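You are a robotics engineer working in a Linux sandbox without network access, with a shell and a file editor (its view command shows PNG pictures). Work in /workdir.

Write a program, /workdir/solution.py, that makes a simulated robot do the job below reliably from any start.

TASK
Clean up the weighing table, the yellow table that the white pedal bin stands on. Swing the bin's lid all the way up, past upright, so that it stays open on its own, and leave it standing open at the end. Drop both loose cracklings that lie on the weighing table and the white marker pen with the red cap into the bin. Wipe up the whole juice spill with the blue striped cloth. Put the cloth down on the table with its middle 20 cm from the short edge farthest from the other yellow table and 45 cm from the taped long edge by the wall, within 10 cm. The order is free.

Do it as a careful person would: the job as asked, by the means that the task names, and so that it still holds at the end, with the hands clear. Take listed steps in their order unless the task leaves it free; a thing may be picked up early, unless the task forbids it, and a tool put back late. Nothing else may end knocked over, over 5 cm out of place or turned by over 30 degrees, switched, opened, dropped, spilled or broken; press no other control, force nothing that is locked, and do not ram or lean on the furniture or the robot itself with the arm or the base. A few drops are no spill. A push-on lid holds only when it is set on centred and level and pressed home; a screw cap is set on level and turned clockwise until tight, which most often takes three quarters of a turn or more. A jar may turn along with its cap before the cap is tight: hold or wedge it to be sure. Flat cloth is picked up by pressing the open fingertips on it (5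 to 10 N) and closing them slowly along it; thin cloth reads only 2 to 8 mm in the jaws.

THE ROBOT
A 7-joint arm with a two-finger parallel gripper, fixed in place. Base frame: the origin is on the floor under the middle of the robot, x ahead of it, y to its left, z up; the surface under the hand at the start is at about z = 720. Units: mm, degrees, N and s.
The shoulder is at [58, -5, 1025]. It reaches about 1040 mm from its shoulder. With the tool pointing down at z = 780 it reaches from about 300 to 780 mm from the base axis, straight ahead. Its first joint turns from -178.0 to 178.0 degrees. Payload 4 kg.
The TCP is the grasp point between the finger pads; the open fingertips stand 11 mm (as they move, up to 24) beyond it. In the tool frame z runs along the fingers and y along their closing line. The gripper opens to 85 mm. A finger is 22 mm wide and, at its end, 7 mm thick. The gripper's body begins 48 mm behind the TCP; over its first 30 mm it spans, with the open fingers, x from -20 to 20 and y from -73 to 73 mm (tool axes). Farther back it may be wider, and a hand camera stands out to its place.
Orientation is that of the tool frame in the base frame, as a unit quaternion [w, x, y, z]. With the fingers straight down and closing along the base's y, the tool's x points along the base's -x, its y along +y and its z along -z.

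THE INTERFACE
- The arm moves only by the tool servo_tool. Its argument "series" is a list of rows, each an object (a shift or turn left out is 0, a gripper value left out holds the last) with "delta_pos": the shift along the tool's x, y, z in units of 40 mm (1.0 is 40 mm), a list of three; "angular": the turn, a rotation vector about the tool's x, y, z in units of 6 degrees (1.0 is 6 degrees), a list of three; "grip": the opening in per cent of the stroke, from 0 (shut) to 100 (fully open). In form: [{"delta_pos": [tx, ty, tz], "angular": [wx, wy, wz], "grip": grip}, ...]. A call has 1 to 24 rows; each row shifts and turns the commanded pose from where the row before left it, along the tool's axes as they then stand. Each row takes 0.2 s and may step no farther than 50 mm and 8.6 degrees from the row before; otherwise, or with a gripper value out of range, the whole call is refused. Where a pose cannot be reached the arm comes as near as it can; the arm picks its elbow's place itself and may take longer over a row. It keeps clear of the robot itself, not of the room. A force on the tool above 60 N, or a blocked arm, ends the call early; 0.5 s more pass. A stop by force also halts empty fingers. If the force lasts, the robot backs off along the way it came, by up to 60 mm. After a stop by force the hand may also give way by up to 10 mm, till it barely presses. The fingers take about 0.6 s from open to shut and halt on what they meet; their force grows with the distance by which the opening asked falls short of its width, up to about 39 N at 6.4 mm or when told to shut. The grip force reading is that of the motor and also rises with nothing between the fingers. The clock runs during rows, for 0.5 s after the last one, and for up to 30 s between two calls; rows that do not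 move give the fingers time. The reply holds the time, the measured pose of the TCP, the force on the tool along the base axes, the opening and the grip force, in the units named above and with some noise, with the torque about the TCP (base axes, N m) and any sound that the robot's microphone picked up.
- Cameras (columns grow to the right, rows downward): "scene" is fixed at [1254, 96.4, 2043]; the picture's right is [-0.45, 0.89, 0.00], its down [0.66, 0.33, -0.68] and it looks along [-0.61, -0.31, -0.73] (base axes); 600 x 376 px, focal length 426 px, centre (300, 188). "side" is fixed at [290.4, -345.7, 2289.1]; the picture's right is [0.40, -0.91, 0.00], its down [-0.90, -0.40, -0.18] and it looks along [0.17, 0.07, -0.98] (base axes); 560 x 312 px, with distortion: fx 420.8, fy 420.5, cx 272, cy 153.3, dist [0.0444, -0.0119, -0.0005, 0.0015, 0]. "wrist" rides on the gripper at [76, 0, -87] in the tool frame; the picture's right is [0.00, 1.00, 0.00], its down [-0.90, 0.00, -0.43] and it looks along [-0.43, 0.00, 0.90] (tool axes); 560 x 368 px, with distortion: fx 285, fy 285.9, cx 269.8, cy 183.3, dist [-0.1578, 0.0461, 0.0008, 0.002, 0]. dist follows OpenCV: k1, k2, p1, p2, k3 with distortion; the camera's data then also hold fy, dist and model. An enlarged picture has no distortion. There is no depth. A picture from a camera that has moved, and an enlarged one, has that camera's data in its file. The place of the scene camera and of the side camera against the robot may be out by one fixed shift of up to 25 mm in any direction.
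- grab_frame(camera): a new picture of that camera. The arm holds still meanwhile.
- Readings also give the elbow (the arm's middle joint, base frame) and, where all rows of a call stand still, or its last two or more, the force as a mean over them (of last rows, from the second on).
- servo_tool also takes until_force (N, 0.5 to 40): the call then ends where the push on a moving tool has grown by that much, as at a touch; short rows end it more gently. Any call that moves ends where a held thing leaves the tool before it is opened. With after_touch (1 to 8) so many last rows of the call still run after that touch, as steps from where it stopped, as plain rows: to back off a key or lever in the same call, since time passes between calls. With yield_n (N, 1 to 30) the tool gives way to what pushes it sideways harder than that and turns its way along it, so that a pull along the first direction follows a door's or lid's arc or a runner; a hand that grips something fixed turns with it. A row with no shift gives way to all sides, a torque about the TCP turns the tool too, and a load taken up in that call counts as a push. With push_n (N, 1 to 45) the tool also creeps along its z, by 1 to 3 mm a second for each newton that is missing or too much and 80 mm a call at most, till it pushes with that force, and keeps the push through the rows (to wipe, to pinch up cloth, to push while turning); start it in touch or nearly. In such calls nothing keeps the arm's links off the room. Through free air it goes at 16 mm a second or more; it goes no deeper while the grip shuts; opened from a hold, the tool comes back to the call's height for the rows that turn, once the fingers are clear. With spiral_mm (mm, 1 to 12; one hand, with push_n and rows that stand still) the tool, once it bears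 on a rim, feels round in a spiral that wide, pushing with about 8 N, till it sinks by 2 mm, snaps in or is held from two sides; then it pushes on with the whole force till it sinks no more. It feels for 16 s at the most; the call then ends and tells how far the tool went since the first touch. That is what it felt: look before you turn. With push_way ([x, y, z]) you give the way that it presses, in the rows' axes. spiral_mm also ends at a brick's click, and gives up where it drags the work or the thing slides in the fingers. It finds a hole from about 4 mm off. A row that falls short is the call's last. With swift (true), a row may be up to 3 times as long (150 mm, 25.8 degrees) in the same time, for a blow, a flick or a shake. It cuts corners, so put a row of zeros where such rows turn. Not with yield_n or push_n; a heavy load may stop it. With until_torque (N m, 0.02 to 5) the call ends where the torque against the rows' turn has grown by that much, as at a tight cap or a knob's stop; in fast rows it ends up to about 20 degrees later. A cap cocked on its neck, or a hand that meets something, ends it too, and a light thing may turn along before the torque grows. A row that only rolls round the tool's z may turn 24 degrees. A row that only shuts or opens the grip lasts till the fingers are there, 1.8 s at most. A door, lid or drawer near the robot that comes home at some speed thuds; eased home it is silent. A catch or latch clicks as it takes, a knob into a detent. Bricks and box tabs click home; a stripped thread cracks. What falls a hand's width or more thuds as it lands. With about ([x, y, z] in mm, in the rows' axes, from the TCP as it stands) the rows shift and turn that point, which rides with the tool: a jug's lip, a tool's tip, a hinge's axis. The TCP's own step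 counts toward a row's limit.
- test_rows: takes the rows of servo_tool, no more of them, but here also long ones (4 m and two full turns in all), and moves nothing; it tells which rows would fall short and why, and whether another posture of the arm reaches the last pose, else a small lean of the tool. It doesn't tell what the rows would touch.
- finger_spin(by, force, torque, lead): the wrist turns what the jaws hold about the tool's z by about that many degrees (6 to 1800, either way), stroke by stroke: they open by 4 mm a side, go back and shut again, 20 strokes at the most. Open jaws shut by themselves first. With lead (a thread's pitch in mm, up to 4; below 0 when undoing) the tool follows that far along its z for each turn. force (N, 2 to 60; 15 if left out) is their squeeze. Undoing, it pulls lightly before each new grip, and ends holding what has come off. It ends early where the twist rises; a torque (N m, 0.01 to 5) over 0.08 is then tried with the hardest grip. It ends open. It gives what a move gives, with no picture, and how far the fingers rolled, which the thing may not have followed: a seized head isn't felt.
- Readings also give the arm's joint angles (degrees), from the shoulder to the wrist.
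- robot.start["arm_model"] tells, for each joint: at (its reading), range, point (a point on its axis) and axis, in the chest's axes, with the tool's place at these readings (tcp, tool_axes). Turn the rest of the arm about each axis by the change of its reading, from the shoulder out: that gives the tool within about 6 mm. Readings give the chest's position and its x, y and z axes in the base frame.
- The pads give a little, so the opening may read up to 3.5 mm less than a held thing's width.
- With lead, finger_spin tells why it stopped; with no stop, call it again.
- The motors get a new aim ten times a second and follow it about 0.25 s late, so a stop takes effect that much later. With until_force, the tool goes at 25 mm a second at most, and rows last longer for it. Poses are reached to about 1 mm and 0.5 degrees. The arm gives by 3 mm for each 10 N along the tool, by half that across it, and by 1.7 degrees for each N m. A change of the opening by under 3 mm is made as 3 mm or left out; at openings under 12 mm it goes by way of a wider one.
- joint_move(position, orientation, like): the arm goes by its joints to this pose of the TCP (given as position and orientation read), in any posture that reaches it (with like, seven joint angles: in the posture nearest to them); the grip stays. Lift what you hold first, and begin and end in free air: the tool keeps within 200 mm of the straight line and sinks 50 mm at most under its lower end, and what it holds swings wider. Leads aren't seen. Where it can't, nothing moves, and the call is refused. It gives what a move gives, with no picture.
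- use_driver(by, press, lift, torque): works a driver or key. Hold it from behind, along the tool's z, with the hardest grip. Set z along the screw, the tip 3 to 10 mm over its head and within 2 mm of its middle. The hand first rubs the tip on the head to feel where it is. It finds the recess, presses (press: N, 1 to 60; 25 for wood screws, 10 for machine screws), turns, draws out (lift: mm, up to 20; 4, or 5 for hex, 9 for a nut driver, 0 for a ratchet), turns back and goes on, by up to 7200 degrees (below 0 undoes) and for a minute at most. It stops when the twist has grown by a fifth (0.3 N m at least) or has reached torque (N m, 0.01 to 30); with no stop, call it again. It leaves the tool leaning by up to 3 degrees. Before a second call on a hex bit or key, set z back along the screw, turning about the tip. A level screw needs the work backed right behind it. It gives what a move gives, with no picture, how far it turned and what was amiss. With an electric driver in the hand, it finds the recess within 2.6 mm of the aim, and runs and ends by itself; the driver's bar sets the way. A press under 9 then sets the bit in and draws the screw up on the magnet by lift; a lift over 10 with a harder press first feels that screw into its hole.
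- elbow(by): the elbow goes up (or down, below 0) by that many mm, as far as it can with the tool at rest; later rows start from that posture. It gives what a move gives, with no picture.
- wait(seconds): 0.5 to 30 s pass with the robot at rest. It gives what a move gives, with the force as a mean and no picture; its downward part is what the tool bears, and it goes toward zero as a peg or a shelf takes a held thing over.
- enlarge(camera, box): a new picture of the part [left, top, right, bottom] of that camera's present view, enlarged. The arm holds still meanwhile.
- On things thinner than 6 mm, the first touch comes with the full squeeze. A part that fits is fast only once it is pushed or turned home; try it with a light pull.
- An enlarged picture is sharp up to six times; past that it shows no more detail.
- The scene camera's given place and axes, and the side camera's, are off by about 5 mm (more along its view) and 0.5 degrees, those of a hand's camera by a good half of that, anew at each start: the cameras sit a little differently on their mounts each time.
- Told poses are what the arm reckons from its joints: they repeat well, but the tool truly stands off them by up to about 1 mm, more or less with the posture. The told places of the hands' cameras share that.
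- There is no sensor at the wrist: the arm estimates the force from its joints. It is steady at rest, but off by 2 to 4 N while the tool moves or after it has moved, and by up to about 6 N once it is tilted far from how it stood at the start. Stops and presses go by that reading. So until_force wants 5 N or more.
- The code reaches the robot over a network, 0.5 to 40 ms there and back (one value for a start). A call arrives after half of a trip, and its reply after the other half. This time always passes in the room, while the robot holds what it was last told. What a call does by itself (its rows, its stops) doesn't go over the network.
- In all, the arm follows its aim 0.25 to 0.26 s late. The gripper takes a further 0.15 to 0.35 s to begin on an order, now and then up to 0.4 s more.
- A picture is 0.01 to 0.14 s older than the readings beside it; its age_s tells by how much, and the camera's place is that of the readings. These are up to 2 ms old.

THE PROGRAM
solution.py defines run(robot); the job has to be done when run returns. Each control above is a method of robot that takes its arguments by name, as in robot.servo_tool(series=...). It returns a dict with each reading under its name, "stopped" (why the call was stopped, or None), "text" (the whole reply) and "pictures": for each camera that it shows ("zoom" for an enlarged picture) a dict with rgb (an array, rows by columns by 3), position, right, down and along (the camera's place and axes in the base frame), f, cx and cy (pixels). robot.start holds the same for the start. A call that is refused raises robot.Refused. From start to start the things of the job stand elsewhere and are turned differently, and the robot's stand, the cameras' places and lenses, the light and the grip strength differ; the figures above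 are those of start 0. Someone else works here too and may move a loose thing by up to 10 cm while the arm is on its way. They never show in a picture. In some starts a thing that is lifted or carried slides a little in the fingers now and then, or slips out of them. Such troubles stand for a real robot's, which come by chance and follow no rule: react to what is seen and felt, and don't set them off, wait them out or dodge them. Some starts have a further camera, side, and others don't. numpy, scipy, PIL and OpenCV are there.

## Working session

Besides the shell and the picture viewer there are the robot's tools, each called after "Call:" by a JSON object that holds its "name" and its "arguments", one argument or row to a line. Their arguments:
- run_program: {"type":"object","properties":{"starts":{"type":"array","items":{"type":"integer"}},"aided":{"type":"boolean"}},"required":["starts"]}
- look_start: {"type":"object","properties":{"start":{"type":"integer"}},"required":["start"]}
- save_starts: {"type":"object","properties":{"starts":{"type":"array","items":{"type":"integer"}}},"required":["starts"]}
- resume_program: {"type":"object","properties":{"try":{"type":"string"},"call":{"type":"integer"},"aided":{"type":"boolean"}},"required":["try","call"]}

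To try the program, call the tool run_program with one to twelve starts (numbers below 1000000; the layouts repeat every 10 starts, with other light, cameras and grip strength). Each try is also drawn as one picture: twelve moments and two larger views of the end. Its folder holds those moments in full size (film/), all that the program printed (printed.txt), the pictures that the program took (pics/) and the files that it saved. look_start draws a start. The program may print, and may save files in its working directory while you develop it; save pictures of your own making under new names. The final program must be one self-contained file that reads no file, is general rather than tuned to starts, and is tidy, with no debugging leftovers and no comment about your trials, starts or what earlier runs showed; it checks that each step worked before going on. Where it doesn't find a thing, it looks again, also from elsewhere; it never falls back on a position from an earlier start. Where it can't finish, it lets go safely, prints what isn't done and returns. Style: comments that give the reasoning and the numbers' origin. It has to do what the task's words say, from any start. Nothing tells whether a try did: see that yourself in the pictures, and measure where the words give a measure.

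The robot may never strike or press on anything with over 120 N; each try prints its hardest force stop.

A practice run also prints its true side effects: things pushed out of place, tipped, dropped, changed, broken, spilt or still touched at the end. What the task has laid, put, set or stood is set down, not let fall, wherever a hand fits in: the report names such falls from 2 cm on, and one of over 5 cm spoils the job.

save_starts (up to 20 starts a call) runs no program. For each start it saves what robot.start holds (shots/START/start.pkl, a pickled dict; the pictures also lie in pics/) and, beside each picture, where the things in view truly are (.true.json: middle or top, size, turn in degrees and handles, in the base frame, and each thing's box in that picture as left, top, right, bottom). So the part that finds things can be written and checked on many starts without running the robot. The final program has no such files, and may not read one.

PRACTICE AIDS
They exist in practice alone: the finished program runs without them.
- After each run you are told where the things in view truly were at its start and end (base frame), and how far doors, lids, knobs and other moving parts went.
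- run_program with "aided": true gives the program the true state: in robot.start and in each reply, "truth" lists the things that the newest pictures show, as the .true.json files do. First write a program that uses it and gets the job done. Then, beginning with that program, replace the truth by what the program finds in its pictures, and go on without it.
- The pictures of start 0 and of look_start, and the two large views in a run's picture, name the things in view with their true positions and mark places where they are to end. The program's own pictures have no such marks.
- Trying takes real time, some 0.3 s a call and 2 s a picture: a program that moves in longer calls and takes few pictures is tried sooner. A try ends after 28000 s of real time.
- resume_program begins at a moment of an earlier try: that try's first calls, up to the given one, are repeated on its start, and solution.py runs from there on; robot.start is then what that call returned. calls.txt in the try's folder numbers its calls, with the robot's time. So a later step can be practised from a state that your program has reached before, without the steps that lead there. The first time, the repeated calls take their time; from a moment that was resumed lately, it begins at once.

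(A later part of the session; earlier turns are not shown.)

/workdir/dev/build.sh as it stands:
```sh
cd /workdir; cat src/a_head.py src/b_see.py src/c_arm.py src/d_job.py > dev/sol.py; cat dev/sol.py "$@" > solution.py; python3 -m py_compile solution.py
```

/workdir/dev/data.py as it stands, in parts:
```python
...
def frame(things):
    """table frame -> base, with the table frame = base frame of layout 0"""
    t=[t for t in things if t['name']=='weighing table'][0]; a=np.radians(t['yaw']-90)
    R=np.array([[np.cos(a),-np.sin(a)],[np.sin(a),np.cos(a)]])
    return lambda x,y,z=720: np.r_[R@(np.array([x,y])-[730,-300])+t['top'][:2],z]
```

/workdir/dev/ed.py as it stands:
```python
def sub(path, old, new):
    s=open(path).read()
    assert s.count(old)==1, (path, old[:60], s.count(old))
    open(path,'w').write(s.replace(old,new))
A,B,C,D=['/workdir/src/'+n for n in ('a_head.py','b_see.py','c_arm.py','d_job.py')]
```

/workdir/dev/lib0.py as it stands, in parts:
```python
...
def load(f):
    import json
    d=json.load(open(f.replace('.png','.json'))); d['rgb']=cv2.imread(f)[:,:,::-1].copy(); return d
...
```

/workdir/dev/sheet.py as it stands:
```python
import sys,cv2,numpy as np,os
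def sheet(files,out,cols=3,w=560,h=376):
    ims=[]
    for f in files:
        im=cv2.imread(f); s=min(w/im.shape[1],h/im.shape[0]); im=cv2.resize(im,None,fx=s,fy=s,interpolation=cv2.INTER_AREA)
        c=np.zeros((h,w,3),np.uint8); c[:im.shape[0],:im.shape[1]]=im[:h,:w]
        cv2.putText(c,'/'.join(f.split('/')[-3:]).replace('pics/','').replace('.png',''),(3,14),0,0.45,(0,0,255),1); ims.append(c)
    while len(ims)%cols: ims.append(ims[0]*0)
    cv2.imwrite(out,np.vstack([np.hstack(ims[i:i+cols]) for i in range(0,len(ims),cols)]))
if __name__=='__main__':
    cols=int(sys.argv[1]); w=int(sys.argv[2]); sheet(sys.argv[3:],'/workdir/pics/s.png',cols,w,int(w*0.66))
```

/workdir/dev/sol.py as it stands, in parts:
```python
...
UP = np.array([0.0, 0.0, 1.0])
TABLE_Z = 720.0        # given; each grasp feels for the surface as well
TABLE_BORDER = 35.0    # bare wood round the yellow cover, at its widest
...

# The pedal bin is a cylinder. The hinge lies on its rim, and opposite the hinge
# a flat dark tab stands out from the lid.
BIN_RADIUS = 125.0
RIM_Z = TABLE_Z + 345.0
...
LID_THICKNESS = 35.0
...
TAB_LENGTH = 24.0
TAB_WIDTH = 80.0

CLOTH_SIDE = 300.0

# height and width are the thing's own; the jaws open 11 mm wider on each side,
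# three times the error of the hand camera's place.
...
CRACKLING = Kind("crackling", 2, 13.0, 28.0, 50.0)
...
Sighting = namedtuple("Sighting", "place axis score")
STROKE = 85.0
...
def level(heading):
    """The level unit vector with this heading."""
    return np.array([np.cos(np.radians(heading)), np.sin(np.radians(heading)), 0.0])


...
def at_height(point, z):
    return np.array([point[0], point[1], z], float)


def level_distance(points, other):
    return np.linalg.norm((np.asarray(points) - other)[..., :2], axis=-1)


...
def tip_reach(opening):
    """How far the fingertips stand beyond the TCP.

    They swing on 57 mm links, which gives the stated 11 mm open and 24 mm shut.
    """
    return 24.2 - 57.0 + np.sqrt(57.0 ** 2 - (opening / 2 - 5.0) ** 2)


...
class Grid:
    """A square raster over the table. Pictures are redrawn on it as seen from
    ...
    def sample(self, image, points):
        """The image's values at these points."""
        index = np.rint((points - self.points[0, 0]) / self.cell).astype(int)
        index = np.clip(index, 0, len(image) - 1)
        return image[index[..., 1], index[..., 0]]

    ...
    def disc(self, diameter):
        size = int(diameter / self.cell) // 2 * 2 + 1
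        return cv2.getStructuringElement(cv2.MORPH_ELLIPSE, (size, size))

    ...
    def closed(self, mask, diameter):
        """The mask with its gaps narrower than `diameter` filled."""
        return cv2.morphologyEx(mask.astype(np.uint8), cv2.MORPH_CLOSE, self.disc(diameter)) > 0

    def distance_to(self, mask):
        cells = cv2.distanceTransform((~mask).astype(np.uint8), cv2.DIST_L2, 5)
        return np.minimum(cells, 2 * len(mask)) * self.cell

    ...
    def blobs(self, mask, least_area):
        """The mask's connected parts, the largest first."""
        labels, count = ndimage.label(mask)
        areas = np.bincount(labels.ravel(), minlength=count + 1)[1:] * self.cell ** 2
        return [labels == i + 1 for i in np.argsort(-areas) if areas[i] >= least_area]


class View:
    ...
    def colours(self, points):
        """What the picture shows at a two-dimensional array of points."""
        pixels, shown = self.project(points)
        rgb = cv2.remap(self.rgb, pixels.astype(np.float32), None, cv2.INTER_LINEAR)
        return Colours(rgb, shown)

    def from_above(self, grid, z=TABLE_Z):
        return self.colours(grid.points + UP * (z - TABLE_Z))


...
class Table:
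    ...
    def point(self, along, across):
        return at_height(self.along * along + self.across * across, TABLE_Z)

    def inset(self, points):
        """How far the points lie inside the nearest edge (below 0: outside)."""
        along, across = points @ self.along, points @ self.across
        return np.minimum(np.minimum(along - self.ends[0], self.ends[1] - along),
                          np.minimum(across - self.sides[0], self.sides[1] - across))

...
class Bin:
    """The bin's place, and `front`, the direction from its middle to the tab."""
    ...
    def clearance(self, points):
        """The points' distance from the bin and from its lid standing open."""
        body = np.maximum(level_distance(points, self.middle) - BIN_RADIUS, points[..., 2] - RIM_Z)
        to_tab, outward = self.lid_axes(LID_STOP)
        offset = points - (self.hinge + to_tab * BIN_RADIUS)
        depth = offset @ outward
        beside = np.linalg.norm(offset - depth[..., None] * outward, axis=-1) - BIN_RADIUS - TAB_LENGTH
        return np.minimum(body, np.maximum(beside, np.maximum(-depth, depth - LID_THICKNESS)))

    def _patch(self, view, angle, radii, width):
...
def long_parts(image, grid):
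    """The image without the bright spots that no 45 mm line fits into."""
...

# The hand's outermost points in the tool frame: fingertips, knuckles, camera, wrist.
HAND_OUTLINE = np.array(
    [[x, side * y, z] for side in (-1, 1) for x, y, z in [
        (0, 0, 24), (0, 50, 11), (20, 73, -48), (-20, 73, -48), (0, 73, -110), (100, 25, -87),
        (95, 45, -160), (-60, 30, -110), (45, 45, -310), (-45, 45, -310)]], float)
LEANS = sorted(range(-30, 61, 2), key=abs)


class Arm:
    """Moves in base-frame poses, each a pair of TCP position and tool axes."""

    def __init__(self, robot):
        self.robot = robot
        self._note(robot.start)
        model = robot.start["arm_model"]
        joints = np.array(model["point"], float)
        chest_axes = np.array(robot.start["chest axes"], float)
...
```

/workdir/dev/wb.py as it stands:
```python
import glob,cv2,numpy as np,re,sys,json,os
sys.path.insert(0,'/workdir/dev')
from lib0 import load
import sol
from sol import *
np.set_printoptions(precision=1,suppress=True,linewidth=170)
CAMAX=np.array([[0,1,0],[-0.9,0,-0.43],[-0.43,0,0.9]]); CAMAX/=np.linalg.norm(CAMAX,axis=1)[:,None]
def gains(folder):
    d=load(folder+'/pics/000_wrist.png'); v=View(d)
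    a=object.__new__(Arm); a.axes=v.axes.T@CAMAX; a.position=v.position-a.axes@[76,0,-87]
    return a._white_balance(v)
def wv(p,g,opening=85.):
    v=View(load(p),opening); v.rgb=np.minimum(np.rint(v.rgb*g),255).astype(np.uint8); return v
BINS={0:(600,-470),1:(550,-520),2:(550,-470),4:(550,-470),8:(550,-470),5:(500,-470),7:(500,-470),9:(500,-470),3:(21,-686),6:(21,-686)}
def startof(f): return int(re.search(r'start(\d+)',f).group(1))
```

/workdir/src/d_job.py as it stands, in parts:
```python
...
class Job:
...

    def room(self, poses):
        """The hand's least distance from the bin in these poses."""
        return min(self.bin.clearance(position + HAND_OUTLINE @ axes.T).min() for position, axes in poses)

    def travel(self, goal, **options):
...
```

View /workdir/runs/023_start1001/film.png

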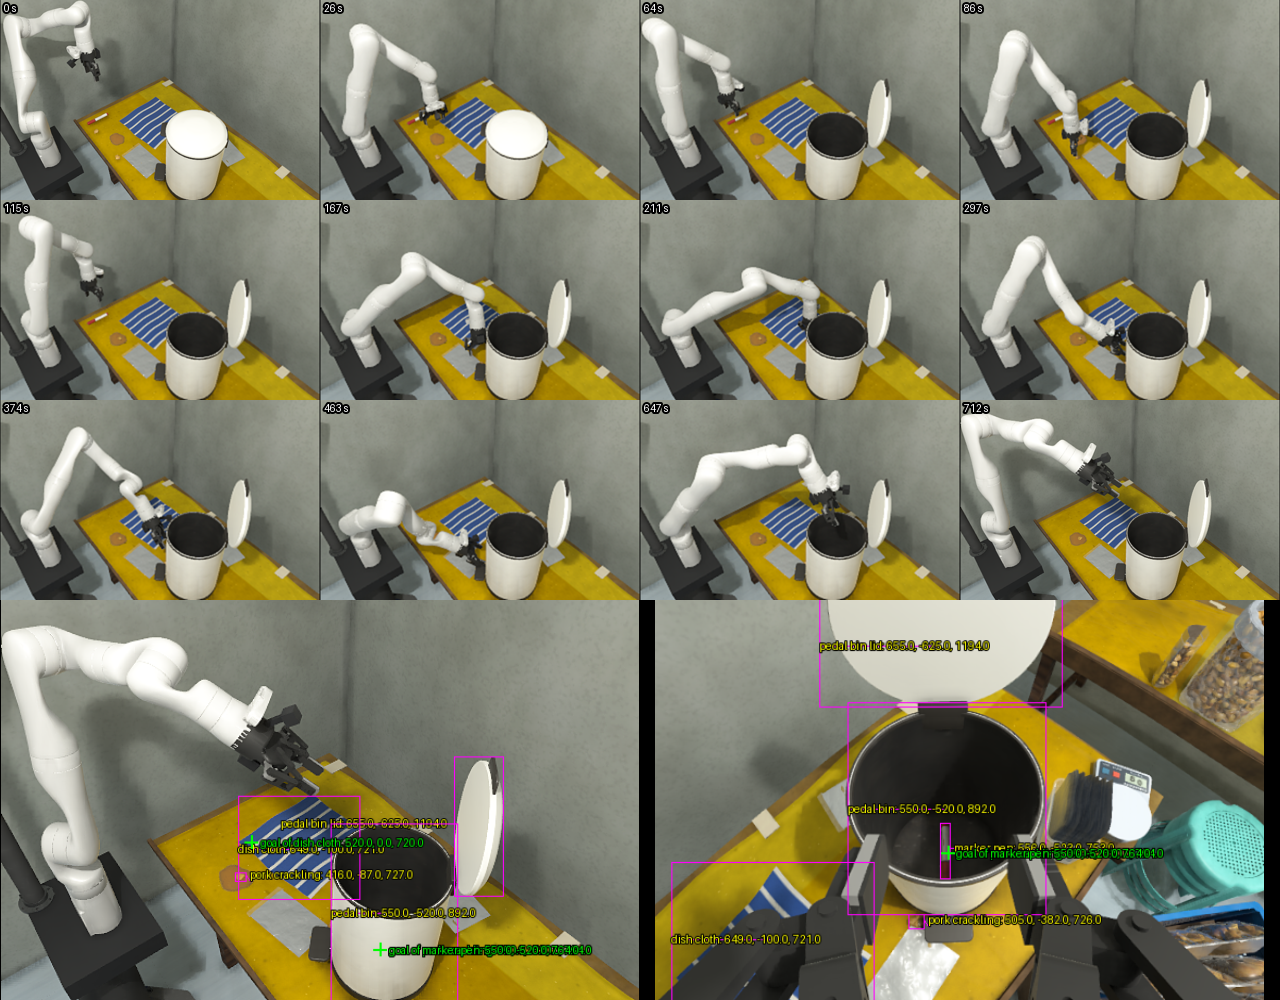

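```bash
cd /workdir && sed -n 172,186p runs/023_start1001/calls.txt | cut -c1-150; cat > dev/t18.py <<'E'
from wb import *
f='runs/023_start1001'; g=gains(f)
ims=[]
for n in ('111','115','120','179','184'):
    v=wv(f+'/pics/%s_wrist.png'%n,g)
    b=Bin(np.array([550,-520,720.]),level(135))
    al,la=np.meshgrid(np.arange(80,240,.6),np.arange(-100,100,.6))
    for z in (755,):
        t=v.colours(at_height(b.middle,z)+al[...,None]*b.front+la[...,None]*np.cross(UP,b.front))
        im=np.dstack([t.b,t.g,t.r]).astype(np.uint8).copy()
        cv2.rectangle(im,(int(45/.6),int(52/.6)),(int(95/.6),int(148/.6)),(0,0,255),1)
        ims.append(im)
    print(n,v.position)
cv2.imwrite('pics/k.png',np.hstack(ims))
E
python3 dev/t18.py; python3 - <<'E'
import json,glob
for p in glob.glob('/workdir/shots/1001/pics/*scene.true.json'):
    for t in json.load(open(p)) if isinstance(json.load(open(p)),list) else json.load(open(p)).get('things',[]):
        if 'bin' in t['name']: print(t)
E
```

```text
172 294.1 s grab_frame
173 295.2 s servo_tool
174 296.9 s servo_tool
175 302.6 s servo_tool
176 304.0 s servo_tool
177 304.0 s grab_frame
178 308.7 s servo_tool
179 308.7 s grab_frame
180 310.9 s elbow
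181 315.9 s servo_tool
182 317.2 s servo_tool
183 317.2 s grab_frame
184 318.4 s servo_tool
185 320.9 s servo_tool
186 325.2 s servo_tool
111 [ 563.2 -531.7 1288.7]
115 [ 600.  -263.7  941.7]
120 [ 489.4 -366.4  879.2]
179 [ 495.4 -368.3  879.3]
184 [ 562.  -530.5 1289.7]
{'name': 'pedal bin lid', 'centre': [549.0, -519.0, 1083.0], 'handles': [[453.0, -423.0, 1071.0]], 'moves': 'turns', 'axis': [0.71, 0.71, 0.0], 'pivot': [638.0, -608.0, 1069.0], 'now': -0.0, 'shut_open': [0.0, 94.0], 'box': [300, 206, 427, 298]}
{'name': 'pedal bin', 'centre': [550.0, -520.0, 892.0], 'size': [250.0, 250.0, 345.0], 'yaw': -135.0, 'tilt': 0, 'foot_top_z': [720.0, 1065.0], 'box': [310, 239, 429, 376]}
```

View /workdir/pics/k.png

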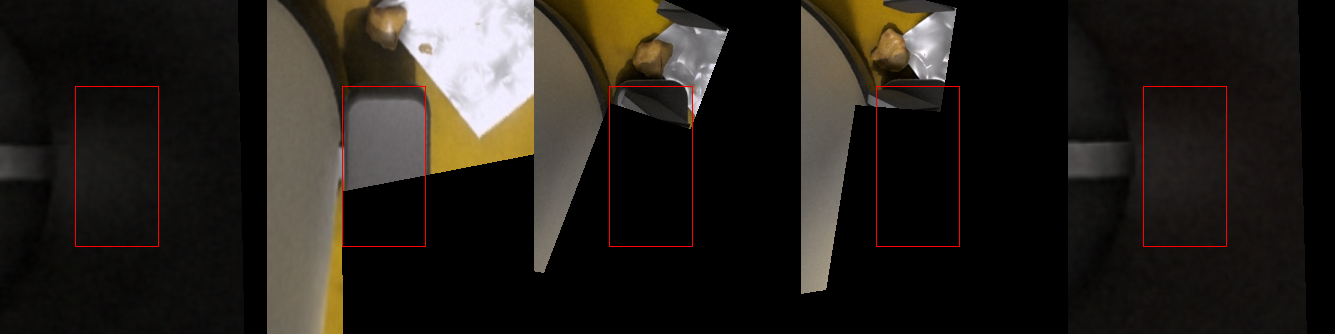

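```bash
cd /workdir && cp -r src src_bak1 && python3 - <<'E'
exec(open('dev/ed.py').read())
sub(A,'''# The pedal bin is a cylinder. The hinge lies on its rim, and opposite the hinge
# a flat dark tab stands out from the lid.
''','''# The pedal bin is a cylinder. The hinge lies on its rim; opposite the hinge a
# flat dark tab stands out from the lid, and below that the pedal from the wall.
''')
sub(A,'''TAB_WIDTH = 80.0
''','''TAB_WIDTH = 80.0
PEDAL_LENGTH = 53.0
PEDAL_WIDTH = 100.0
PEDAL_Z = TABLE_Z + 45.0
''')
sub(B,'''        """The points' distance from the bin and from its lid standing open."""
        body = np.maximum(level_distance(points, self.middle) - BIN_RADIUS, points[..., 2] - RIM_Z)
''','''        """The points' distance from the bin, its pedal and its lid standing open."""
        body = np.maximum(level_distance(points, self.middle) - BIN_RADIUS, points[..., 2] - RIM_Z)
        offset = points - self.middle - self.front * BIN_RADIUS
        pedal = np.max([np.abs(offset @ self.front) - PEDAL_LENGTH, points[..., 2] - PEDAL_Z,
                        np.abs(offset @ np.cross(UP, self.front)) - PEDAL_WIDTH / 2], axis=0)
''')
sub(B,'''        return np.minimum(body, np.maximum(beside, np.maximum(-depth, depth - LID_THICKNESS)))
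''','''        return np.min([body, pedal, np.max([beside, -depth, depth - LID_THICKNESS], axis=0)], axis=0)
''')
sub(C,'''# The hand's outermost points in the tool frame: fingertips, knuckles, camera, wrist.
HAND_OUTLINE = np.array(
    [[x, side * y, z] for side in (-1, 1) for x, y, z in [
        (0, 0, 24), (0, 50, 11), (20, 73, -48), (-20, 73, -48), (0, 73, -110), (100, 25, -87),
        (95, 45, -160), (-60, 30, -110), (45, 45, -310), (-45, 45, -310)]], float)
LEANS = sorted(range(-30, 61, 2), key=abs)
''','''LEANS = sorted(range(-30, 61, 2), key=abs)


def hand_outline(opening):
    """The hand's outermost points in the tool frame."""
    pad, tip = opening / 2 + 7.0, tip_reach(opening)
    fingers_and_wrist = [(side * x, y, z) for side in (-1, 1)
                         for x, y, z in [(11, pad, tip), (11, pad + 8, tip - 40), (20, 73, -48), (45, 45, -310)]]
    body_and_camera = [(0, 0, tip), (0, 73, -110), (-60, 30, -110), (100, 25, -87), (95, 45, -160)]
    return np.array([[x, side * y, z] for side in (-1, 1) for x, y, z in fingers_and_wrist + body_and_camera])
''')
sub(D,'''    def room(self, poses):
        """The hand's least distance from the bin in these poses."""
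        return min(self.bin.clearance(position + HAND_OUTLINE @ axes.T).min() for position, axes in poses)
''','''    def room(self, poses, opening=STROKE):
        """The hand's least distance from the bin in these poses."""
        outline = hand_outline(opening)
        return self.bin.clearance(np.array([position + outline @ axes.T for position, axes in poses])).min()
''')
E
grep -n "clearance\|room(" src/d_job.py; grep -n "bin_one\|drop_in\|count" runs/023_start1001/trace.txt | head -8 | cut -c1-160; sed -n 108,160p runs/023_start1001/calls.txt | tr '\n' ';'
```

```text
44:                if self.table.inset(place) < 10.0 or self.bin.clearance(place) < 120.0:
58:    def room(self, poses, opening=STROKE):
61:        return self.bin.clearance(np.array([position + outline @ axes.T for position, axes in poses])).min()
82:        enough = min(self.room([start, goal]) - 3.0, 35.0)
83:        route = max(routes, key=lambda route: min(self.room(route), max(enough, 20.0)))
84:        if self.room(route) < min(self.room([start]), 0.0):
105:        return sorted((place for place in places if self.arm.radius(place) < REACH and self.bin.clearance(place) > 0),
242:        if self.room([(arm.position, arm.axes)]) < 35.0:
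269:                    if all(arm.reaches(*pose) for pose in poses) and self.room(poses) > 10.0:
421:        if hints and self.bin.clearance(hints[0]) < 30.0 and self.one_more_in_bin(kind):
556:        if self.room([pose(place, 0.0) for place in [behind, *corners]]) < 10.0:
15:  80.8 bin_one(crackling) -> EXC test drop | tips [403.6 -81.8 768.4] w 50.0 q [-16  32  -4 123   6  25  -6] F 0
25: 110.4 bin_one(crackling) -> EXC test drop | tips [ 551.1 -371.7 1156.4] w 50.0 q [-36  34   5  36  -4  95   2] F 0
34: 142.3 bin_one(marker) -> EXC test drop | tips [ 550.2 -395.7 1157.1] w 50.4 q [-39  35  -1  35   1  94   0] F 0
42: 158.3 bin_one(crackling) -> EXC a finger came down on top of something | tips [ 488.7 -369.3  743.9] w 50.4 q [-53  47  -6 119  32 -21  -7] F 0
51: 180.5 bin_one(crackling) -> EXC stopped in row 3: the held thing left the tool; the commanded pose is now the measured one | tips [ 497.4 -336.6  768.9] w 2
65:count marker [0, 0] [0, 1]
66: 230.8 bin_one(marker) -> None | tips [ 547.6 -516.2 1166.4] w 85.3 q [-47  38   0  35  -1  79   1] F 0
72: 247.1 bin_one(crackling) -> EXC a finger came down on top of something | tips [ 506.4 -378.3  746.8] w 50.4 q [-20  53  32 123  33 -41 -40] F 0
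108 170.9 s servo_tool;109 173.2 s servo_tool;110 174.3 s servo_tool;111 176.2 s servo_tool;112 178.2 s servo_tool;113 179.5 s servo_tool;114 180.5 s servo_tool;115 182.2 s servo_tool;116 187.5 s servo_tool;117 189.0 s servo_tool;118 189.1 s grab_frame;119 191.3 s servo_tool;120 191.3 s grab_frame;121 192.8 s servo_tool;122 192.8 s grab_frame;123 195.8 s servo_tool;124 195.8 s grab_frame;125 198.1 s servo_tool;126 199.9 s servo_tool;127 199.9 s grab_frame;128 202.5 s servo_tool;129 203.2 s servo_tool;130 205.5 s servo_tool;131 211.4 s servo_tool;132 213.7 s servo_tool;133 215.2 s servo_tool;134 216.5 s servo_tool;135 219.0 s servo_tool;136 223.1 s servo_tool;137 226.0 s servo_tool;138 226.1 s grab_frame;139 227.4 s servo_tool;140 229.7 s servo_tool;141 230.8 s servo_tool;142 230.8 s grab_frame;143 236.2 s servo_tool;144 237.5 s servo_tool;145 237.5 s grab_frame;146 241.4 s servo_tool;147 241.4 s grab_frame;148 244.3 s servo_tool;149 245.8 s servo_tool;150 245.8 s grab_frame;151 247.1 s servo_tool;152 248.8 s servo_tool;153 256.0 s servo_tool;154 256.0 s grab_frame;155 257.8 s elbow;156 262.6 s servo_tool;157 262.6 s grab_frame;158 265.1 s elbow;159 267.2 s servo_tool;160 268.5 s servo_tool;
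```

```bash
cd /workdir && python3 - <<'E'
import pickle
d=pickle.load(open('shots/1001/start.pkl','rb'))
print(d['arm_model']['range'])
E
grep -n "EXC\|plan_grasp" runs/023_start1005/trace.txt | cut -c1-230 | tail -22
```

```text
[[-175.0, 175.0], [-126.0, 126.0], [-175.0, 175.0], [2.0, 145.0], [-175.0, 175.0], [-117.0, 117.0], [-175.0, 175.0]]
70: 238.1 plan_grasp(crackling,View,None,pts2153[ 564.3 -269.6  720. ]) -> (h-0,[ 564.3 -269.6  720. ]) | tips [ 563.5 -268.5  883.1] w 84.8 q [-30  43  -4  72   3  66  -2] F 0
84: 283.4 plan_grasp(crackling,View,None,pts2397[ 384.8 -294.2  720. ]) -> (h36,[ 384.8 -294.2  720. ]) | tips [ 386.  -294.8  884. ] w 85.2 q [-44  28  -3 101   2  52  44] F 0
86: 289.1 pick(crackling,View,None,pts2397[ 384.8 -294.2  720. ]) -> EXC a finger came down on top of something | tips [ 384.6 -293.9  728.2] w 49.9 q [-48  44  -8 108  12  30  67] F 0
87: 289.1 bin_one(crackling) -> EXC a finger came down on top of something | tips [ 384.6 -293.9  728.2] w 49.9 q [-48  44  -8 108  12  30  67] F 0
90: 295.1 plan_grasp(crackling,View,None,pts2331[ 384.4 -294.3  720. ]) -> (h36,[ 384.4 -294.3  720. ]) | tips [ 385.1 -293.4  883.8] w 85.2 q [-42  27   0 101   0  52  44] F 0
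92: 303.6 pick(crackling,View,None,pts2331[ 384.4 -294.3  720. ]) -> EXC a finger came down on top of something | tips [ 383.9 -294.6  727.6] w 49.9 q [-44  43  -3 108   3  28  75] F 0
93: 303.6 bin_one(crackling) -> EXC a finger came down on top of something | tips [ 383.9 -294.6  727.6] w 49.9 q [-44  43  -3 108   3  28  75] F 0
96: 307.7 plan_grasp(crackling,View,None,pts2416[ 384.4 -294.   720. ]) -> (h36,[ 384.4 -294.   720. ]) | tips [ 385.  -293.9  883.5] w 85.2 q [-39  27   5 101  -3  52  47] F 0
98: 313.2 pick(crackling,View,None,pts2416[ 384.4 -294.   720. ]) -> EXC a finger came down on top of something | tips [ 384.7 -293.9  727.9] w 49.9 q [-44  43  -3 108   5  29  73] F 0
99: 313.2 bin_one(crackling) -> EXC a finger came down on top of something | tips [ 384.7 -293.9  727.9] w 49.9 q [-44  43  -3 108   5  29  73] F 0
102: 316.4 plan_grasp(crackling,View,None,pts2475[ 384.3 -293.3  720. ]) -> (h30,[ 384.3 -293.3  720. ]) | tips [ 385.1 -295.2  884.4] w 85.2 q [-40  27   3 101  -2  52  47] F 0
104: 321.6 pick(crackling,View,None,pts2475[ 384.3 -293.3  720. ]) -> EXC a finger came down on top of something | tips [ 384.2 -293.2  727.8] w 49.9 q [-45  43  -3 108   5  28  68] F 0
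105: 321.6 bin_one(crackling) -> EXC a finger came down on top of something | tips [ 384.2 -293.2  727.8] w 49.9 q [-45  43  -3 108   5  28  68] F 0
109: 331.6 look_closely(crackling,[ 421.9 -813.6  720. ]) -> EXC the arm fell short of its aim | tips [ 422.3 -805.   915.4] w 85.2 q [-64  66   8  27  -8  52  93] F 0
110: 331.6 bin_one(crackling) -> EXC the arm fell short of its aim | tips [ 422.3 -805.   915.4] w 85.2 q [-64  66   8  27  -8  52  93] F 0
112: 335.3 bin_one(crackling) -> EXC the arm fell short of its aim | tips [ 209.3 -483.4 1128.4] w 85.2 q [-46  -4  26 110   4  28  -3] F 0
115: 339.4 plan_grasp(crackling,View,None,pts2335[ 383.4 -292.8  720. ]) -> (h24,[ 383.4 -292.8  720. ]) | tips [ 384.2 -291.4  883.3] w 85.2 q [-37  27   8 101  -4  52  49] F 0
117: 344.9 pick(crackling,View,None,pts2335[ 383.4 -292.8  720. ]) -> EXC a finger came down on top of something | tips [ 383.4 -292.   727.5] w 49.9 q [-42  43   0 109  -1  28  67] F 0
118: 344.9 bin_one(crackling) -> EXC a finger came down on top of something | tips [ 383.4 -292.   727.5] w 49.9 q [-42  43   0 109  -1  28  67] F 0
127: 390.0 bin_one(crackling) -> EXC it was found neither on the table nor in the bin | tips [ 497.2 -468.4 1164. ] w 85.2 q [-44  36  12  36  -9  91   3] F 0
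136: 438.2 bin_one(crackling) -> EXC it was found neither on the table nor in the bin | tips [ 496.1 -468.  1168.5] w 85.2 q [-47  36   1  35  -1  92   1] F 0
143: 477.8 bin_one(crackling) -> EXC it was found neither on the table nor in the bin | tips [ 495.9 -468.8 1167.9] w 85.2 q [-47  35   0  36  -1  91   0] F 0
```

```bash
cd /workdir && python3 - <<'E'
import json,glob
for s in (1005,1003):
  for p in glob.glob('/workdir/shots/%d/pics/*scene.true.json'%s):
    for t in json.load(open(p)):
        print(t['name'],t.get('centre'),t.get('size'),t.get('foot_top_z'))
E
grep -n "DROP" runs/023_start1005/trace.txt | cut -c1-230; sed -n 76,83p runs/023_start1005/trace.txt | cut -c1-200;  sed -n 119,127p runs/023_start1005/trace.txt | cut -c1-200; grep -n " 28[0-9]\.[0-9] s" runs/023_start1005/calls.txt
```

```text
14:DROP puddle [357.4  11.5 768.7] [('pork c', [304.0, 79.0, 727.0]), ('pork c', [362.0, 8.0, 726.0]), ('marker', [340.0, 170.0, 729.0])]
24:DROP rim [ 521.9 -346.  1154.6] [('pork c', [560.0, -322.0, 725.0]), ('pork c', [362.0, 8.0, 726.0]), ('marker', [340.0, 170.0, 729.0])]
41:DROP rim [ 525.6 -324.2 1155.1] [('pork c', [560.0, -322.0, 725.0]), ('pork c', [387.0, -293.0, 729.0]), ('marker', [311.0, 210.0, 729.0])]
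 261.1 squeeze() -> True | tips [ 545.1 -211.5 1148.9] w 23.2 q [-24  34   0  36   0 110   0] F 11
 264.1 squeeze() -> True | tips [ 499.1 -472.1 1155.2] w 23.2 q [-45  36   5  35  -4  92   2] F 11
 264.1 carry_to_bin() -> None | tips [ 499.1 -472.1 1155.2] w 23.2 q [-45  36   5  35  -4  92   2] F 11
count crackling [0, 1] [np.int64(1), 1]
 269.1 bin_one(crackling) -> None | tips [ 495.7 -469.1 1167.3] w 85.2 q [-46  36   4  35  -2  92   1] F 0
 274.5 look_closely(crackling,[ 434.8 -782.9  720. ]) -> (View,None,pts1545[ 314.9 -930.6  720. ]) | tips [ 433.6 -777.3  891.1] w 85.2 q [-62  65  10  33 -11  51   4] F 0
 274.5 look_closely(crackling,[ 314.9 -930.6  720. ]) -> None | tips [ 433.6 -777.3  891.1] w 85.2 q [-62  65  10  33 -11  51   4] F 0
 283.4 look_closely(crackling,[ 387.4 -293.8  720. ]) -> (View,None,pts2397[ 384.8 -294.2  720. ]) | tips [ 386.  -294.8  884. ] w 85.2 q [-44  28  -3 101   2  52  44] F 0
 346.7 let_go() -> None | tips [ 384.5 -292.1  827.4] w 49.9 q [-42  31   0 105   0  44  66] F 0
 348.4 look_closely(crackling,[ 383.4 -292.8  720. ]) -> None | tips [ 384.2 -292.9  883.9] w 85.2 q [-38  27   6 101  -3  52  48] F 0
 353.2 look_closely(crackling,[ 385.3 -292.4  720. ]) -> None | tips [ 384.3 -293.3  882.9] w 85.2 q [-38  27   6 102  -3  52  48] F 0
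 365.3 look_closely(crackling,[ 386.  -292.5  720. ]) -> None | tips [ 386.6 -294.2  882.9] w 85.2 q [-37  27   7 102  -4  51  49] F 0
 365.3 look_closely(crackling,[ 464.5 -520.5  720. ]) -> None | tips [ 386.6 -294.2  882.9] w 85.2 q [-37  27   7 102  -4  51  49] F 0
 382.0 look_closely(crackling,[ 363.  -854.9  720. ]) -> None | tips [ 212.8 -484.4 1160.6] w 85.2 q [-40  -5  30 104   5  35  -4] F 0
 382.0 look_closely(crackling,[ 326.  -935.8  720. ]) -> None | tips [ 212.8 -484.4 1160.6] w 85.2 q [-40  -5  30 104   5  35  -4] F 0
 390.0 one_more_in_bin(crackling) -> False | tips [ 497.2 -468.4 1164. ] w 85.2 q [-44  36  12  36  -9  91   3] F 0
 390.0 bin_one(crackling) -> EXC it was found neither on the table nor in the bin | tips [ 497.2 -468.4 1164. ] w 85.2 q [-44  36  12  36  -9  91   3] F 0
170:170 283.4 s servo_tool
171:171 283.4 s grab_frame
172:172 285.9 s servo_tool
173:173 287.2 s servo_tool
174:174 287.3 s grab_frame
175:175 289.1 s servo_toolTraceback (most recent call last):
  File "<stdin>", line 5, in <module>
TypeError: string indices must be integers, not 'str'
```

```bash
cd /workdir && python3 - <<'E'
import json,glob
for s in (1005,):
  for p in glob.glob('/workdir/shots/%d/pics/*scene.true.json'%s):
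    for t in json.load(open(p))['things']:
        print(t['name'],t.get('centre'),t.get('size'),t.get('foot_top_z'))
E
P=runs/023_start1005/pics; L=$(awk '$2>347 && $2<349 && /grab/{printf "%03d",$1}' runs/023_start1005/calls.txt);  M=$(awk '$2>274 && $2<275 && /grab/{printf "%03d",$1}' runs/023_start1005/calls.txt); python3 dev/sheet.py 2 500 $P/171_wrist.png $P/174_wrist.png $P/${L}_wrist.png $P/${M}_wrist.png
```

```text
pedal bin lid [499.0, -469.0, 1083.0] None None
pork crackling [304.0, 79.0, 727.0] [27.0, 28.0, 13.0] [720.0, 733.0]
pedal bin [500.0, -470.0, 892.0] [250.0, 250.0, 345.0] [720.0, 1065.0]
pork crackling [276.0, -207.0, 726.0] [29.0, 28.0, 12.0] [720.0, 732.0]
marker pen [340.0, 170.0, 729.0] [135.0, 20.0, 18.0] [720.0, 738.0]
dish cloth [599.0, -49.0, 721.0] None None
weighing table None [900.0, 440.0] None[ WARN:0@0.010] global loadsave.cpp:275 findDecoder imread_('runs/023_start1005/pics/171_wrist.png'): can't open/read file: check file path/integrity
Traceback (most recent call last):
  File "/workdir/dev/sheet.py", line 11, in <module>
    cols=int(sys.argv[1]); w=int(sys.argv[2]); sheet(sys.argv[3:],'/workdir/pics/s.png',cols,w,int(w*0.66))
                                               ~~~~~^^^^^^^^^^^^^^^^^^^^^^^^^^^^^^^^^^^^^^^^^^^^^^^^^^^^^^^
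  File "/workdir/dev/sheet.py", line 5, in sheet
    im=cv2.imread(f); s=min(w/im.shape[1],h/im.shape[0]); im=cv2.resize(im,None,fx=s,fy=s,interpolation=cv2.INTER_AREA)
                              ^^^^^^^^
AttributeError: 'NoneType' object has no attribute 'shape'
```

View /workdir/pics/s.png

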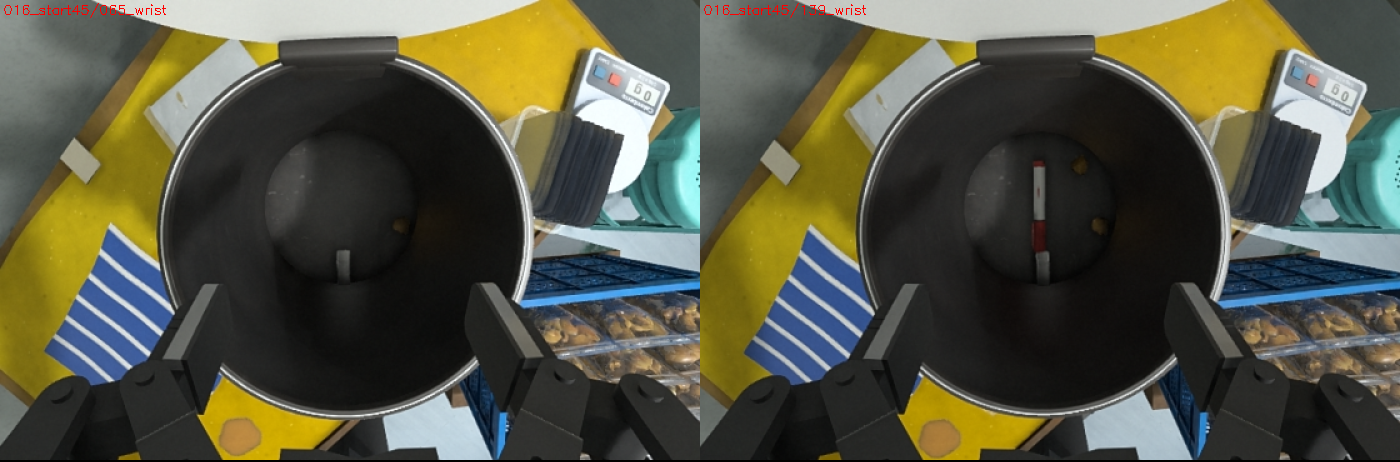

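```bash
cd /workdir && cat > dev/at.py <<'E'
import sys,json,glob,numpy as np
f=sys.argv[1]; p=np.array(sys.argv[2:4],float); r=float(sys.argv[4]) if len(sys.argv)>4 else 110
for j in sorted(glob.glob('/workdir/runs/%s/pics/*wrist.json'%f)):
    d=json.load(open(j)); q=np.array(d['position'])
    if np.linalg.norm(q[:2]-p)<r and q[2]<1050: print(j[-14:-11]+':%.0f'%q[2],end=' ')
print()
E
python3 dev/at.py 023_start1005 385 -294; python3 dev/at.py 023_start1005 434 -780 150
```

```text
044:981 202:980 205:849 210:980 213:849 217:980 221:848 225:981 228:848 232:981 240:980 243:849 248:980 252:979 262:980 282:980 286:980 295:991 297:981 316:981 320:980 
197:1014 
```

```bash
cd /workdir && P=runs/023_start1005/pics; python3 dev/sheet.py 2 500 $P/202_wrist.png $P/205_wrist.png $P/248_wrist.png $P/197_wrist.png
```

```text
(no output)
```

View /workdir/pics/s.png

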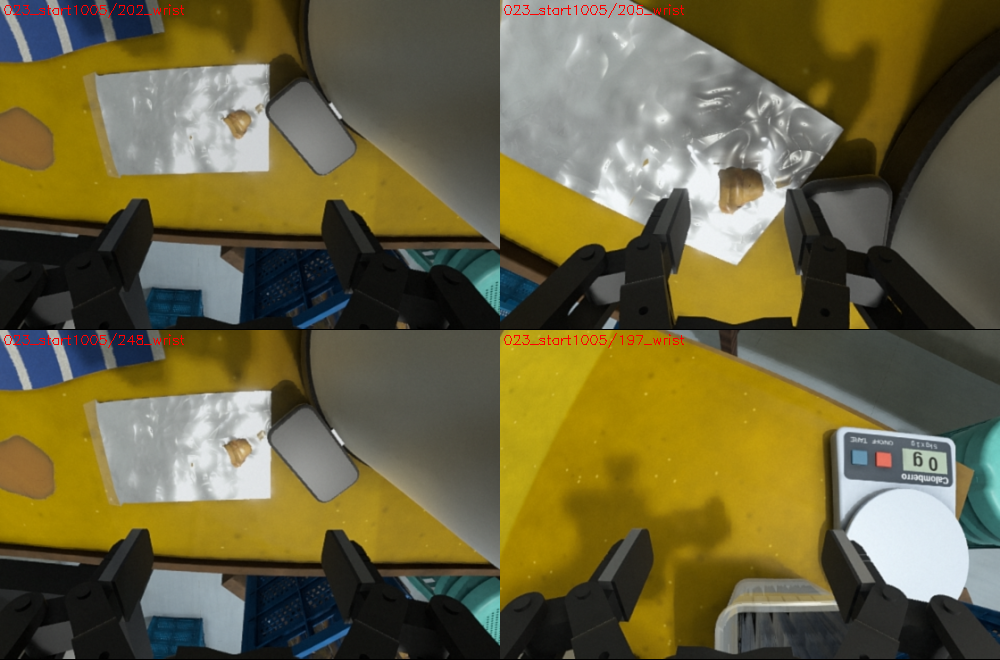

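```bash
cd /workdir && cp dev/newf.py dev/newf_radial.py && cat > dev/newf.py <<'E'
def newf(view, grid, table):
    top = view.from_above(grid, TABLE_Z + CRACKLING.height / 2)
    tan = cv2.GaussianBlur(top.tan, (0, 0), 1.2 / grid.cell)
    contrast = cv2.morphologyEx(tan, cv2.MORPH_OPEN, grid.disc(11.0)) - long_parts(tan, grid)
    usable = (table.inset(grid.points) > -10.0) & (grid.distance_to(~top.shown) > CRACKLING.width / 2)
    found = []
    for blob in grid.blobs(contrast > 0.02 * top.light, 120.0):
        peak = contrast[blob].max()
        blob &= contrast > 0.2 * peak
        place = grid.points[blob].mean(axis=0)
        narrow, wide = 4 * np.sqrt(np.abs(np.linalg.eigvalsh(np.cov(grid.points[blob][:, :2].T, bias=True))))
        red = max(np.median(top.r[blob]), 1.0)
        if (grid.sample(usable, place) and narrow > 11.0 and wide < min(39.0, 2.1 * narrow)
                and peak > 0.05 * red and 0.25 < np.median(top.b[blob]) / red < 0.63):
            found.append(Sighting(place, None, float(peak / red)))
    return found
E
sh dev/build.sh; cd /workdir; PYTHONPATH=dev timeout 550 python3 dev/t17.py
```

```text
Traceback (most recent call last):
  File "/workdir/dev/t17.py", line 1, in <module>
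    from wb import *
  File "/workdir/dev/wb.py", line 1, in <module>
    import glob,cv2,numpy as np,re,sys,json,os
ModuleNotFoundError: No module named 'cv2'
```

View /workdir/pics/k.png

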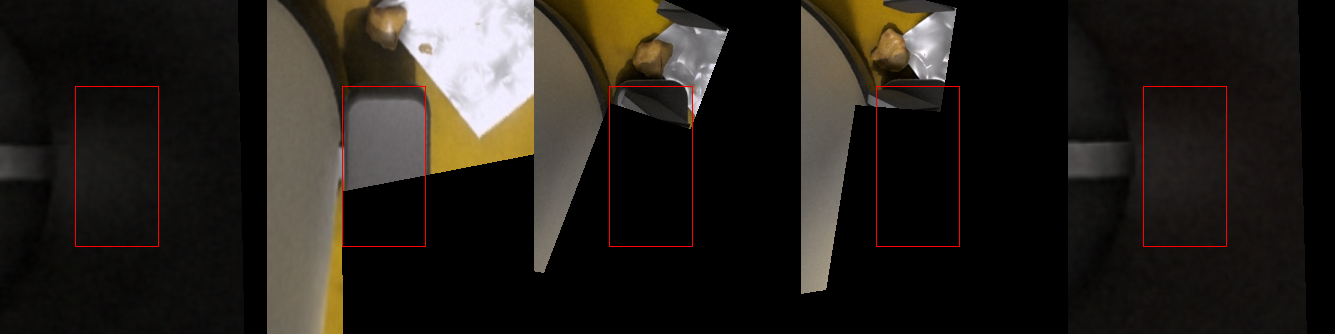

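```bash
cd /workdir; timeout 560 python3 dev/t17.py
```

```text
survey n 139 miss 0 scores [1.7 2.3 3.3] fp 212 [2.4 2.4 2.4 2.2 2.2 2.1 2.1 2.1]
close n 65 miss 0 scores [1.6 1.8 2.4] fp 41 [3.1 3.1 2.8 2.8 2.3 2.  2.  1.9]
hardc n 35 miss 1 scores [0.5 0.6 0.8] fp 1 [2.]
hardw n 44 miss 24 scores [1.2 1.3 2.2] fp 7 [2.8 1.2 1.1 0.7 0.7 0.7 0.5]
```

View /workdir/pics/k.png

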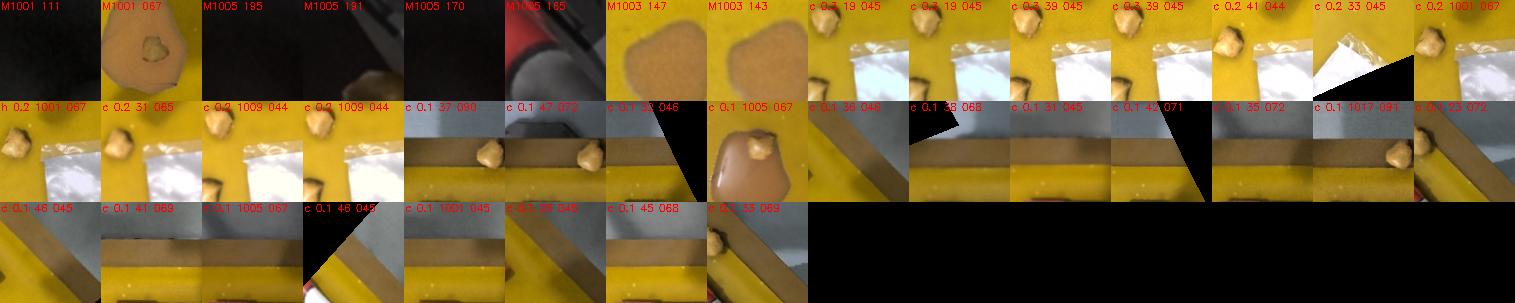

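```bash
cd /workdir && cat > dev/newf.py <<'E'
def newf(view, grid, table):
    top = view.from_above(grid, TABLE_Z + CRACKLING.height / 2)
    def mean(image, diameter):
        disc = grid.disc(diameter).astype(np.float32)
        return cv2.filter2D(image.astype(np.float32), -1, disc / disc.sum())
    def tone(diameter):
        r, g, b = (mean(channel, diameter) + 2.0 for channel in (top.r, top.g, top.b))
        return np.dstack([np.log(r) / 0.4, g / r / 0.07, b / r / 0.15])
    tan = top.warm & ~top.red & (top.blueness > 0.22) & (top.redness > 0.06)
    likely = ((mean(tan, 20.0) > 0.85) & (mean(top.blueness, 16.0) < 0.6) & (grid.distance_to(~top.shown) > 25.0)
              & (table.inset(grid.points) > TABLE_BORDER))
    points = grid.points[likely]
    ring = np.array([level(angle) * 22.0 for angle in range(0, 360, 30)])
    steps = np.linalg.norm(grid.sample(tone(6.0), points[:, None] + ring) - tone(16.0)[likely][:, None], axis=-1)
    score = np.zeros(likely.shape)
    score[likely] = np.sort(steps, axis=1)[:, :2].mean(axis=1)
    return [Sighting(np.average(grid.points[blob], axis=0, weights=score[blob]), None, float(score[blob].max()))
            for blob in grid.blobs(grid.closed(score > 0.8, 8.0), 12.0)]
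E
time timeout 560 python3 dev/t17.py
```

```text
survey n 139 miss 25 scores [10.3 14.4 18.8] fp 296 [20.  20.  19.9 19.7 19.6 19.5 19.1 19.1]
close n 65 miss 12 scores [11.3 12.8 20.3] fp 18 [14.3 13.7 13.6 13.5 13.2 13.  12.7 12.3]
hardc n 35 miss 1 scores [10.  11.2 12.4] fp 30 [16.4 15.5 14.  13.7 13.4 13.3 13.3 13.2]
hardw n 44 miss 21 scores [13.2 13.7 20.1] fp 34 [17.2 16.5 16.4 16.2 16.1 15.8 15.3 14.4]
real	0m23.202s
user	0m35.895s
sys	0m4.331s
```

View /workdir/pics/k.png

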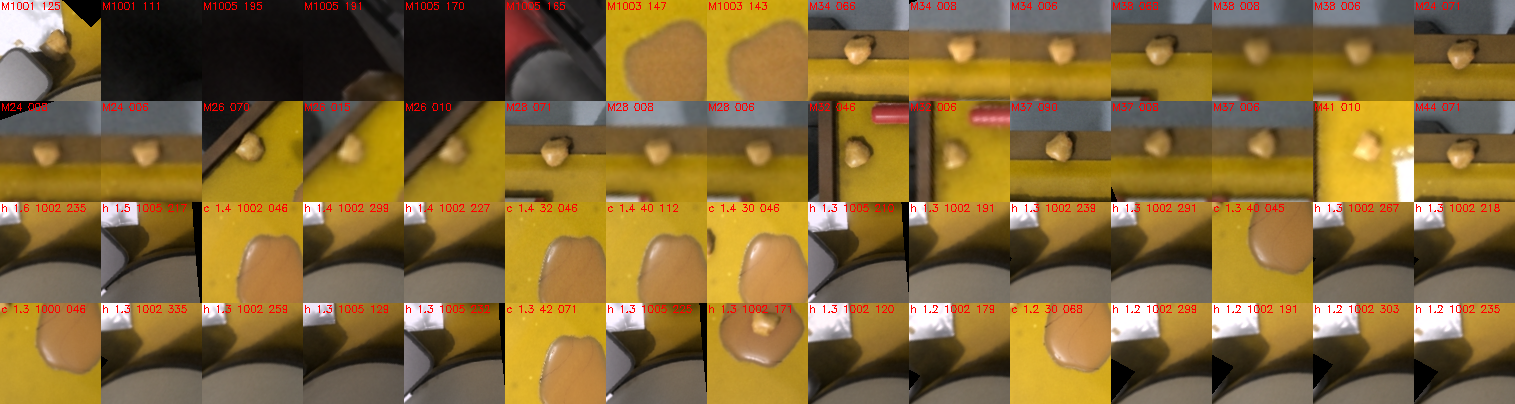

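```bash
cd /workdir && cat > dev/t19.py <<'E'
from wb import *
import pickle
from multiprocessing import Pool
cv2.setNumThreads(1)
data,tabs=pickle.load(open('dev/lab.pkl','rb'))
def feats(view, grid, table):
    top = view.from_above(grid, TABLE_Z + CRACKLING.height / 2)
    tan = cv2.GaussianBlur(top.tan, (0, 0), 1.2 / grid.cell)
    contrast = cv2.morphologyEx(tan, cv2.MORPH_OPEN, grid.disc(11.0)) - long_parts(tan, grid)
    usable = (table.inset(grid.points) > -10.0) & (grid.distance_to(~top.shown) > CRACKLING.width / 2)
    found = []
    for blob in grid.blobs(contrast > 0.02 * top.light, 120.0):
        peak = contrast[blob].max()
        blob &= contrast > 0.2 * peak
        place = grid.points[blob].mean(axis=0)
        narrow, wide = 4 * np.sqrt(np.abs(np.linalg.eigvalsh(np.cov(grid.points[blob][:, :2].T, bias=True))))
        red = max(np.median(top.r[blob]), 1.0)
        bl=np.median(top.b[blob]) / red
        if (grid.sample(usable, place) and narrow > 11.0 and wide < min(39.0, 2.1 * narrow)
                and peak > 0.05 * red and 0.25 < bl < 0.63):
            core=level_distance(grid.points,place)<9
            found.append((place,[narrow,wide,100*peak/red,100*bl,100*np.median(top.redness[blob]),table.inset(place),100*(top.warm&(top.redness>0.05))[core].mean()]))
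    return found
def one(d):
    kind,p,g,pts,pl=d; v=wv(p,g); t=tabs[startof(p)%10]; b=Bin(at_height(BINS[startof(p)%10],720),level(90 if startof(p)%10 in (3,6) else 135))
    grid=Grid(t.point(t.ends.mean(),t.sides.mean()),750.,2.) if kind=='survey' else Grid(pl,330,1.5) if kind=='hardw' else Grid(pl,210,1.)
    return [(kind,p,g,q,min(level_distance(q,x) for x in pts)<20,f) for q,f in feats(v,grid,t) if level_distance(q,[58,0,0])<900 and b.clearance(q)>0]
R=sum(Pool(2).map(one,data),[])
pickle.dump(R,open('dev/feat.pkl','wb'))
E
python3 dev/t19.py && cat > dev/t20.py <<'E'
import pickle,numpy as np
np.set_printoptions(precision=0,suppress=True,linewidth=170)
R=pickle.load(open('/workdir/dev/feat.pkl','rb'))
print('narrow wide peak blue redness inset core')
for ks in (('close',),('hardc',),('survey','hardw')):
    for name,sel in (('TP',lambda r:r[4]),('FPin',lambda r:not r[4] and r[5][5]>40),('FPrim',lambda r:not r[4] and r[5][5]<=40)):
        F=np.array([r[5] for r in R if r[0] in ks and sel(r)])
        if len(F): print(ks,name,len(F),*np.percentile(F,[0,10,50,90,100],axis=0).T)
E
python3 dev/t20.py
```

```text
narrow wide peak blue redness inset core
('close',) TP 80 [17. 21. 24. 27. 27.] [22. 25. 27. 29. 32.] [12. 18. 24. 34. 44.] [36. 38. 39. 41. 45.] [13. 13. 14. 15. 17.] [  9.  24.  58. 111. 167.] [ 74.  91. 100. 100. 100.]
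('close',) FPin 12 [12. 12. 13. 16. 17.] [20. 20. 22. 23. 29.] [ 5.  9. 20. 31. 31.] [44. 52. 54. 56. 59.] [ 8.  8. 10. 17. 26.] [ 92.  98. 105. 137. 140.] [ 61.  75.  80.  98. 100.]
('close',) FPrim 29 [12. 16. 19. 24. 27.] [23. 27. 29. 32. 33.] [ 5.  6.  7.  8. 10.] [47. 47. 48. 50. 51.] [14. 16. 17. 18. 19.] [ 2.  8. 16. 25. 35.] [100. 100. 100. 100. 100.]
('hardc',) TP 38 [13. 14. 18. 26. 27.] [17. 18. 21. 31. 35.] [ 5.  6. 10. 43. 45.] [36. 39. 40. 55. 57.] [14. 15. 17. 23. 23.] [ 62. 124. 272. 328. 341.] [ 96.  99. 100. 100. 100.]
('hardc',) FPin 1 [13. 13. 13. 13. 13.] [21. 21. 21. 21. 21.] [20. 20. 20. 20. 20.] [53. 53. 53. 53. 53.] [11. 11. 11. 11. 11.] [98. 98. 98. 98. 98.] [86. 86. 86. 86. 86.]
('survey', 'hardw') TP 178 [12. 22. 25. 28. 30.] [19. 25. 28. 31. 35.] [ 5. 20. 33. 44. 51.] [32. 36. 40. 44. 52.] [11. 13. 15. 20. 25.] [  5.  24.  63. 204. 335.] [ 71. 100. 100. 100. 100.]
('survey', 'hardw') FPin 86 [11. 12. 14. 24. 30.] [16. 18. 23. 35. 39.] [ 5.  7. 15. 21. 28.] [27. 42. 58. 62. 63.] [-5.  4. 11. 25. 31.] [ 42.  63. 124. 199. 212.] [  0.  11.  88. 100. 100.]
('survey', 'hardw') FPrim 133 [11. 12. 16. 18. 27.] [14. 16. 21. 31. 34.] [ 5.  5.  6.  7. 21.] [42. 46. 48. 50. 62.] [12. 16. 18. 23. 33.] [-8.  8. 14. 21. 33.] [ 84. 100. 100. 100. 100.]
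```

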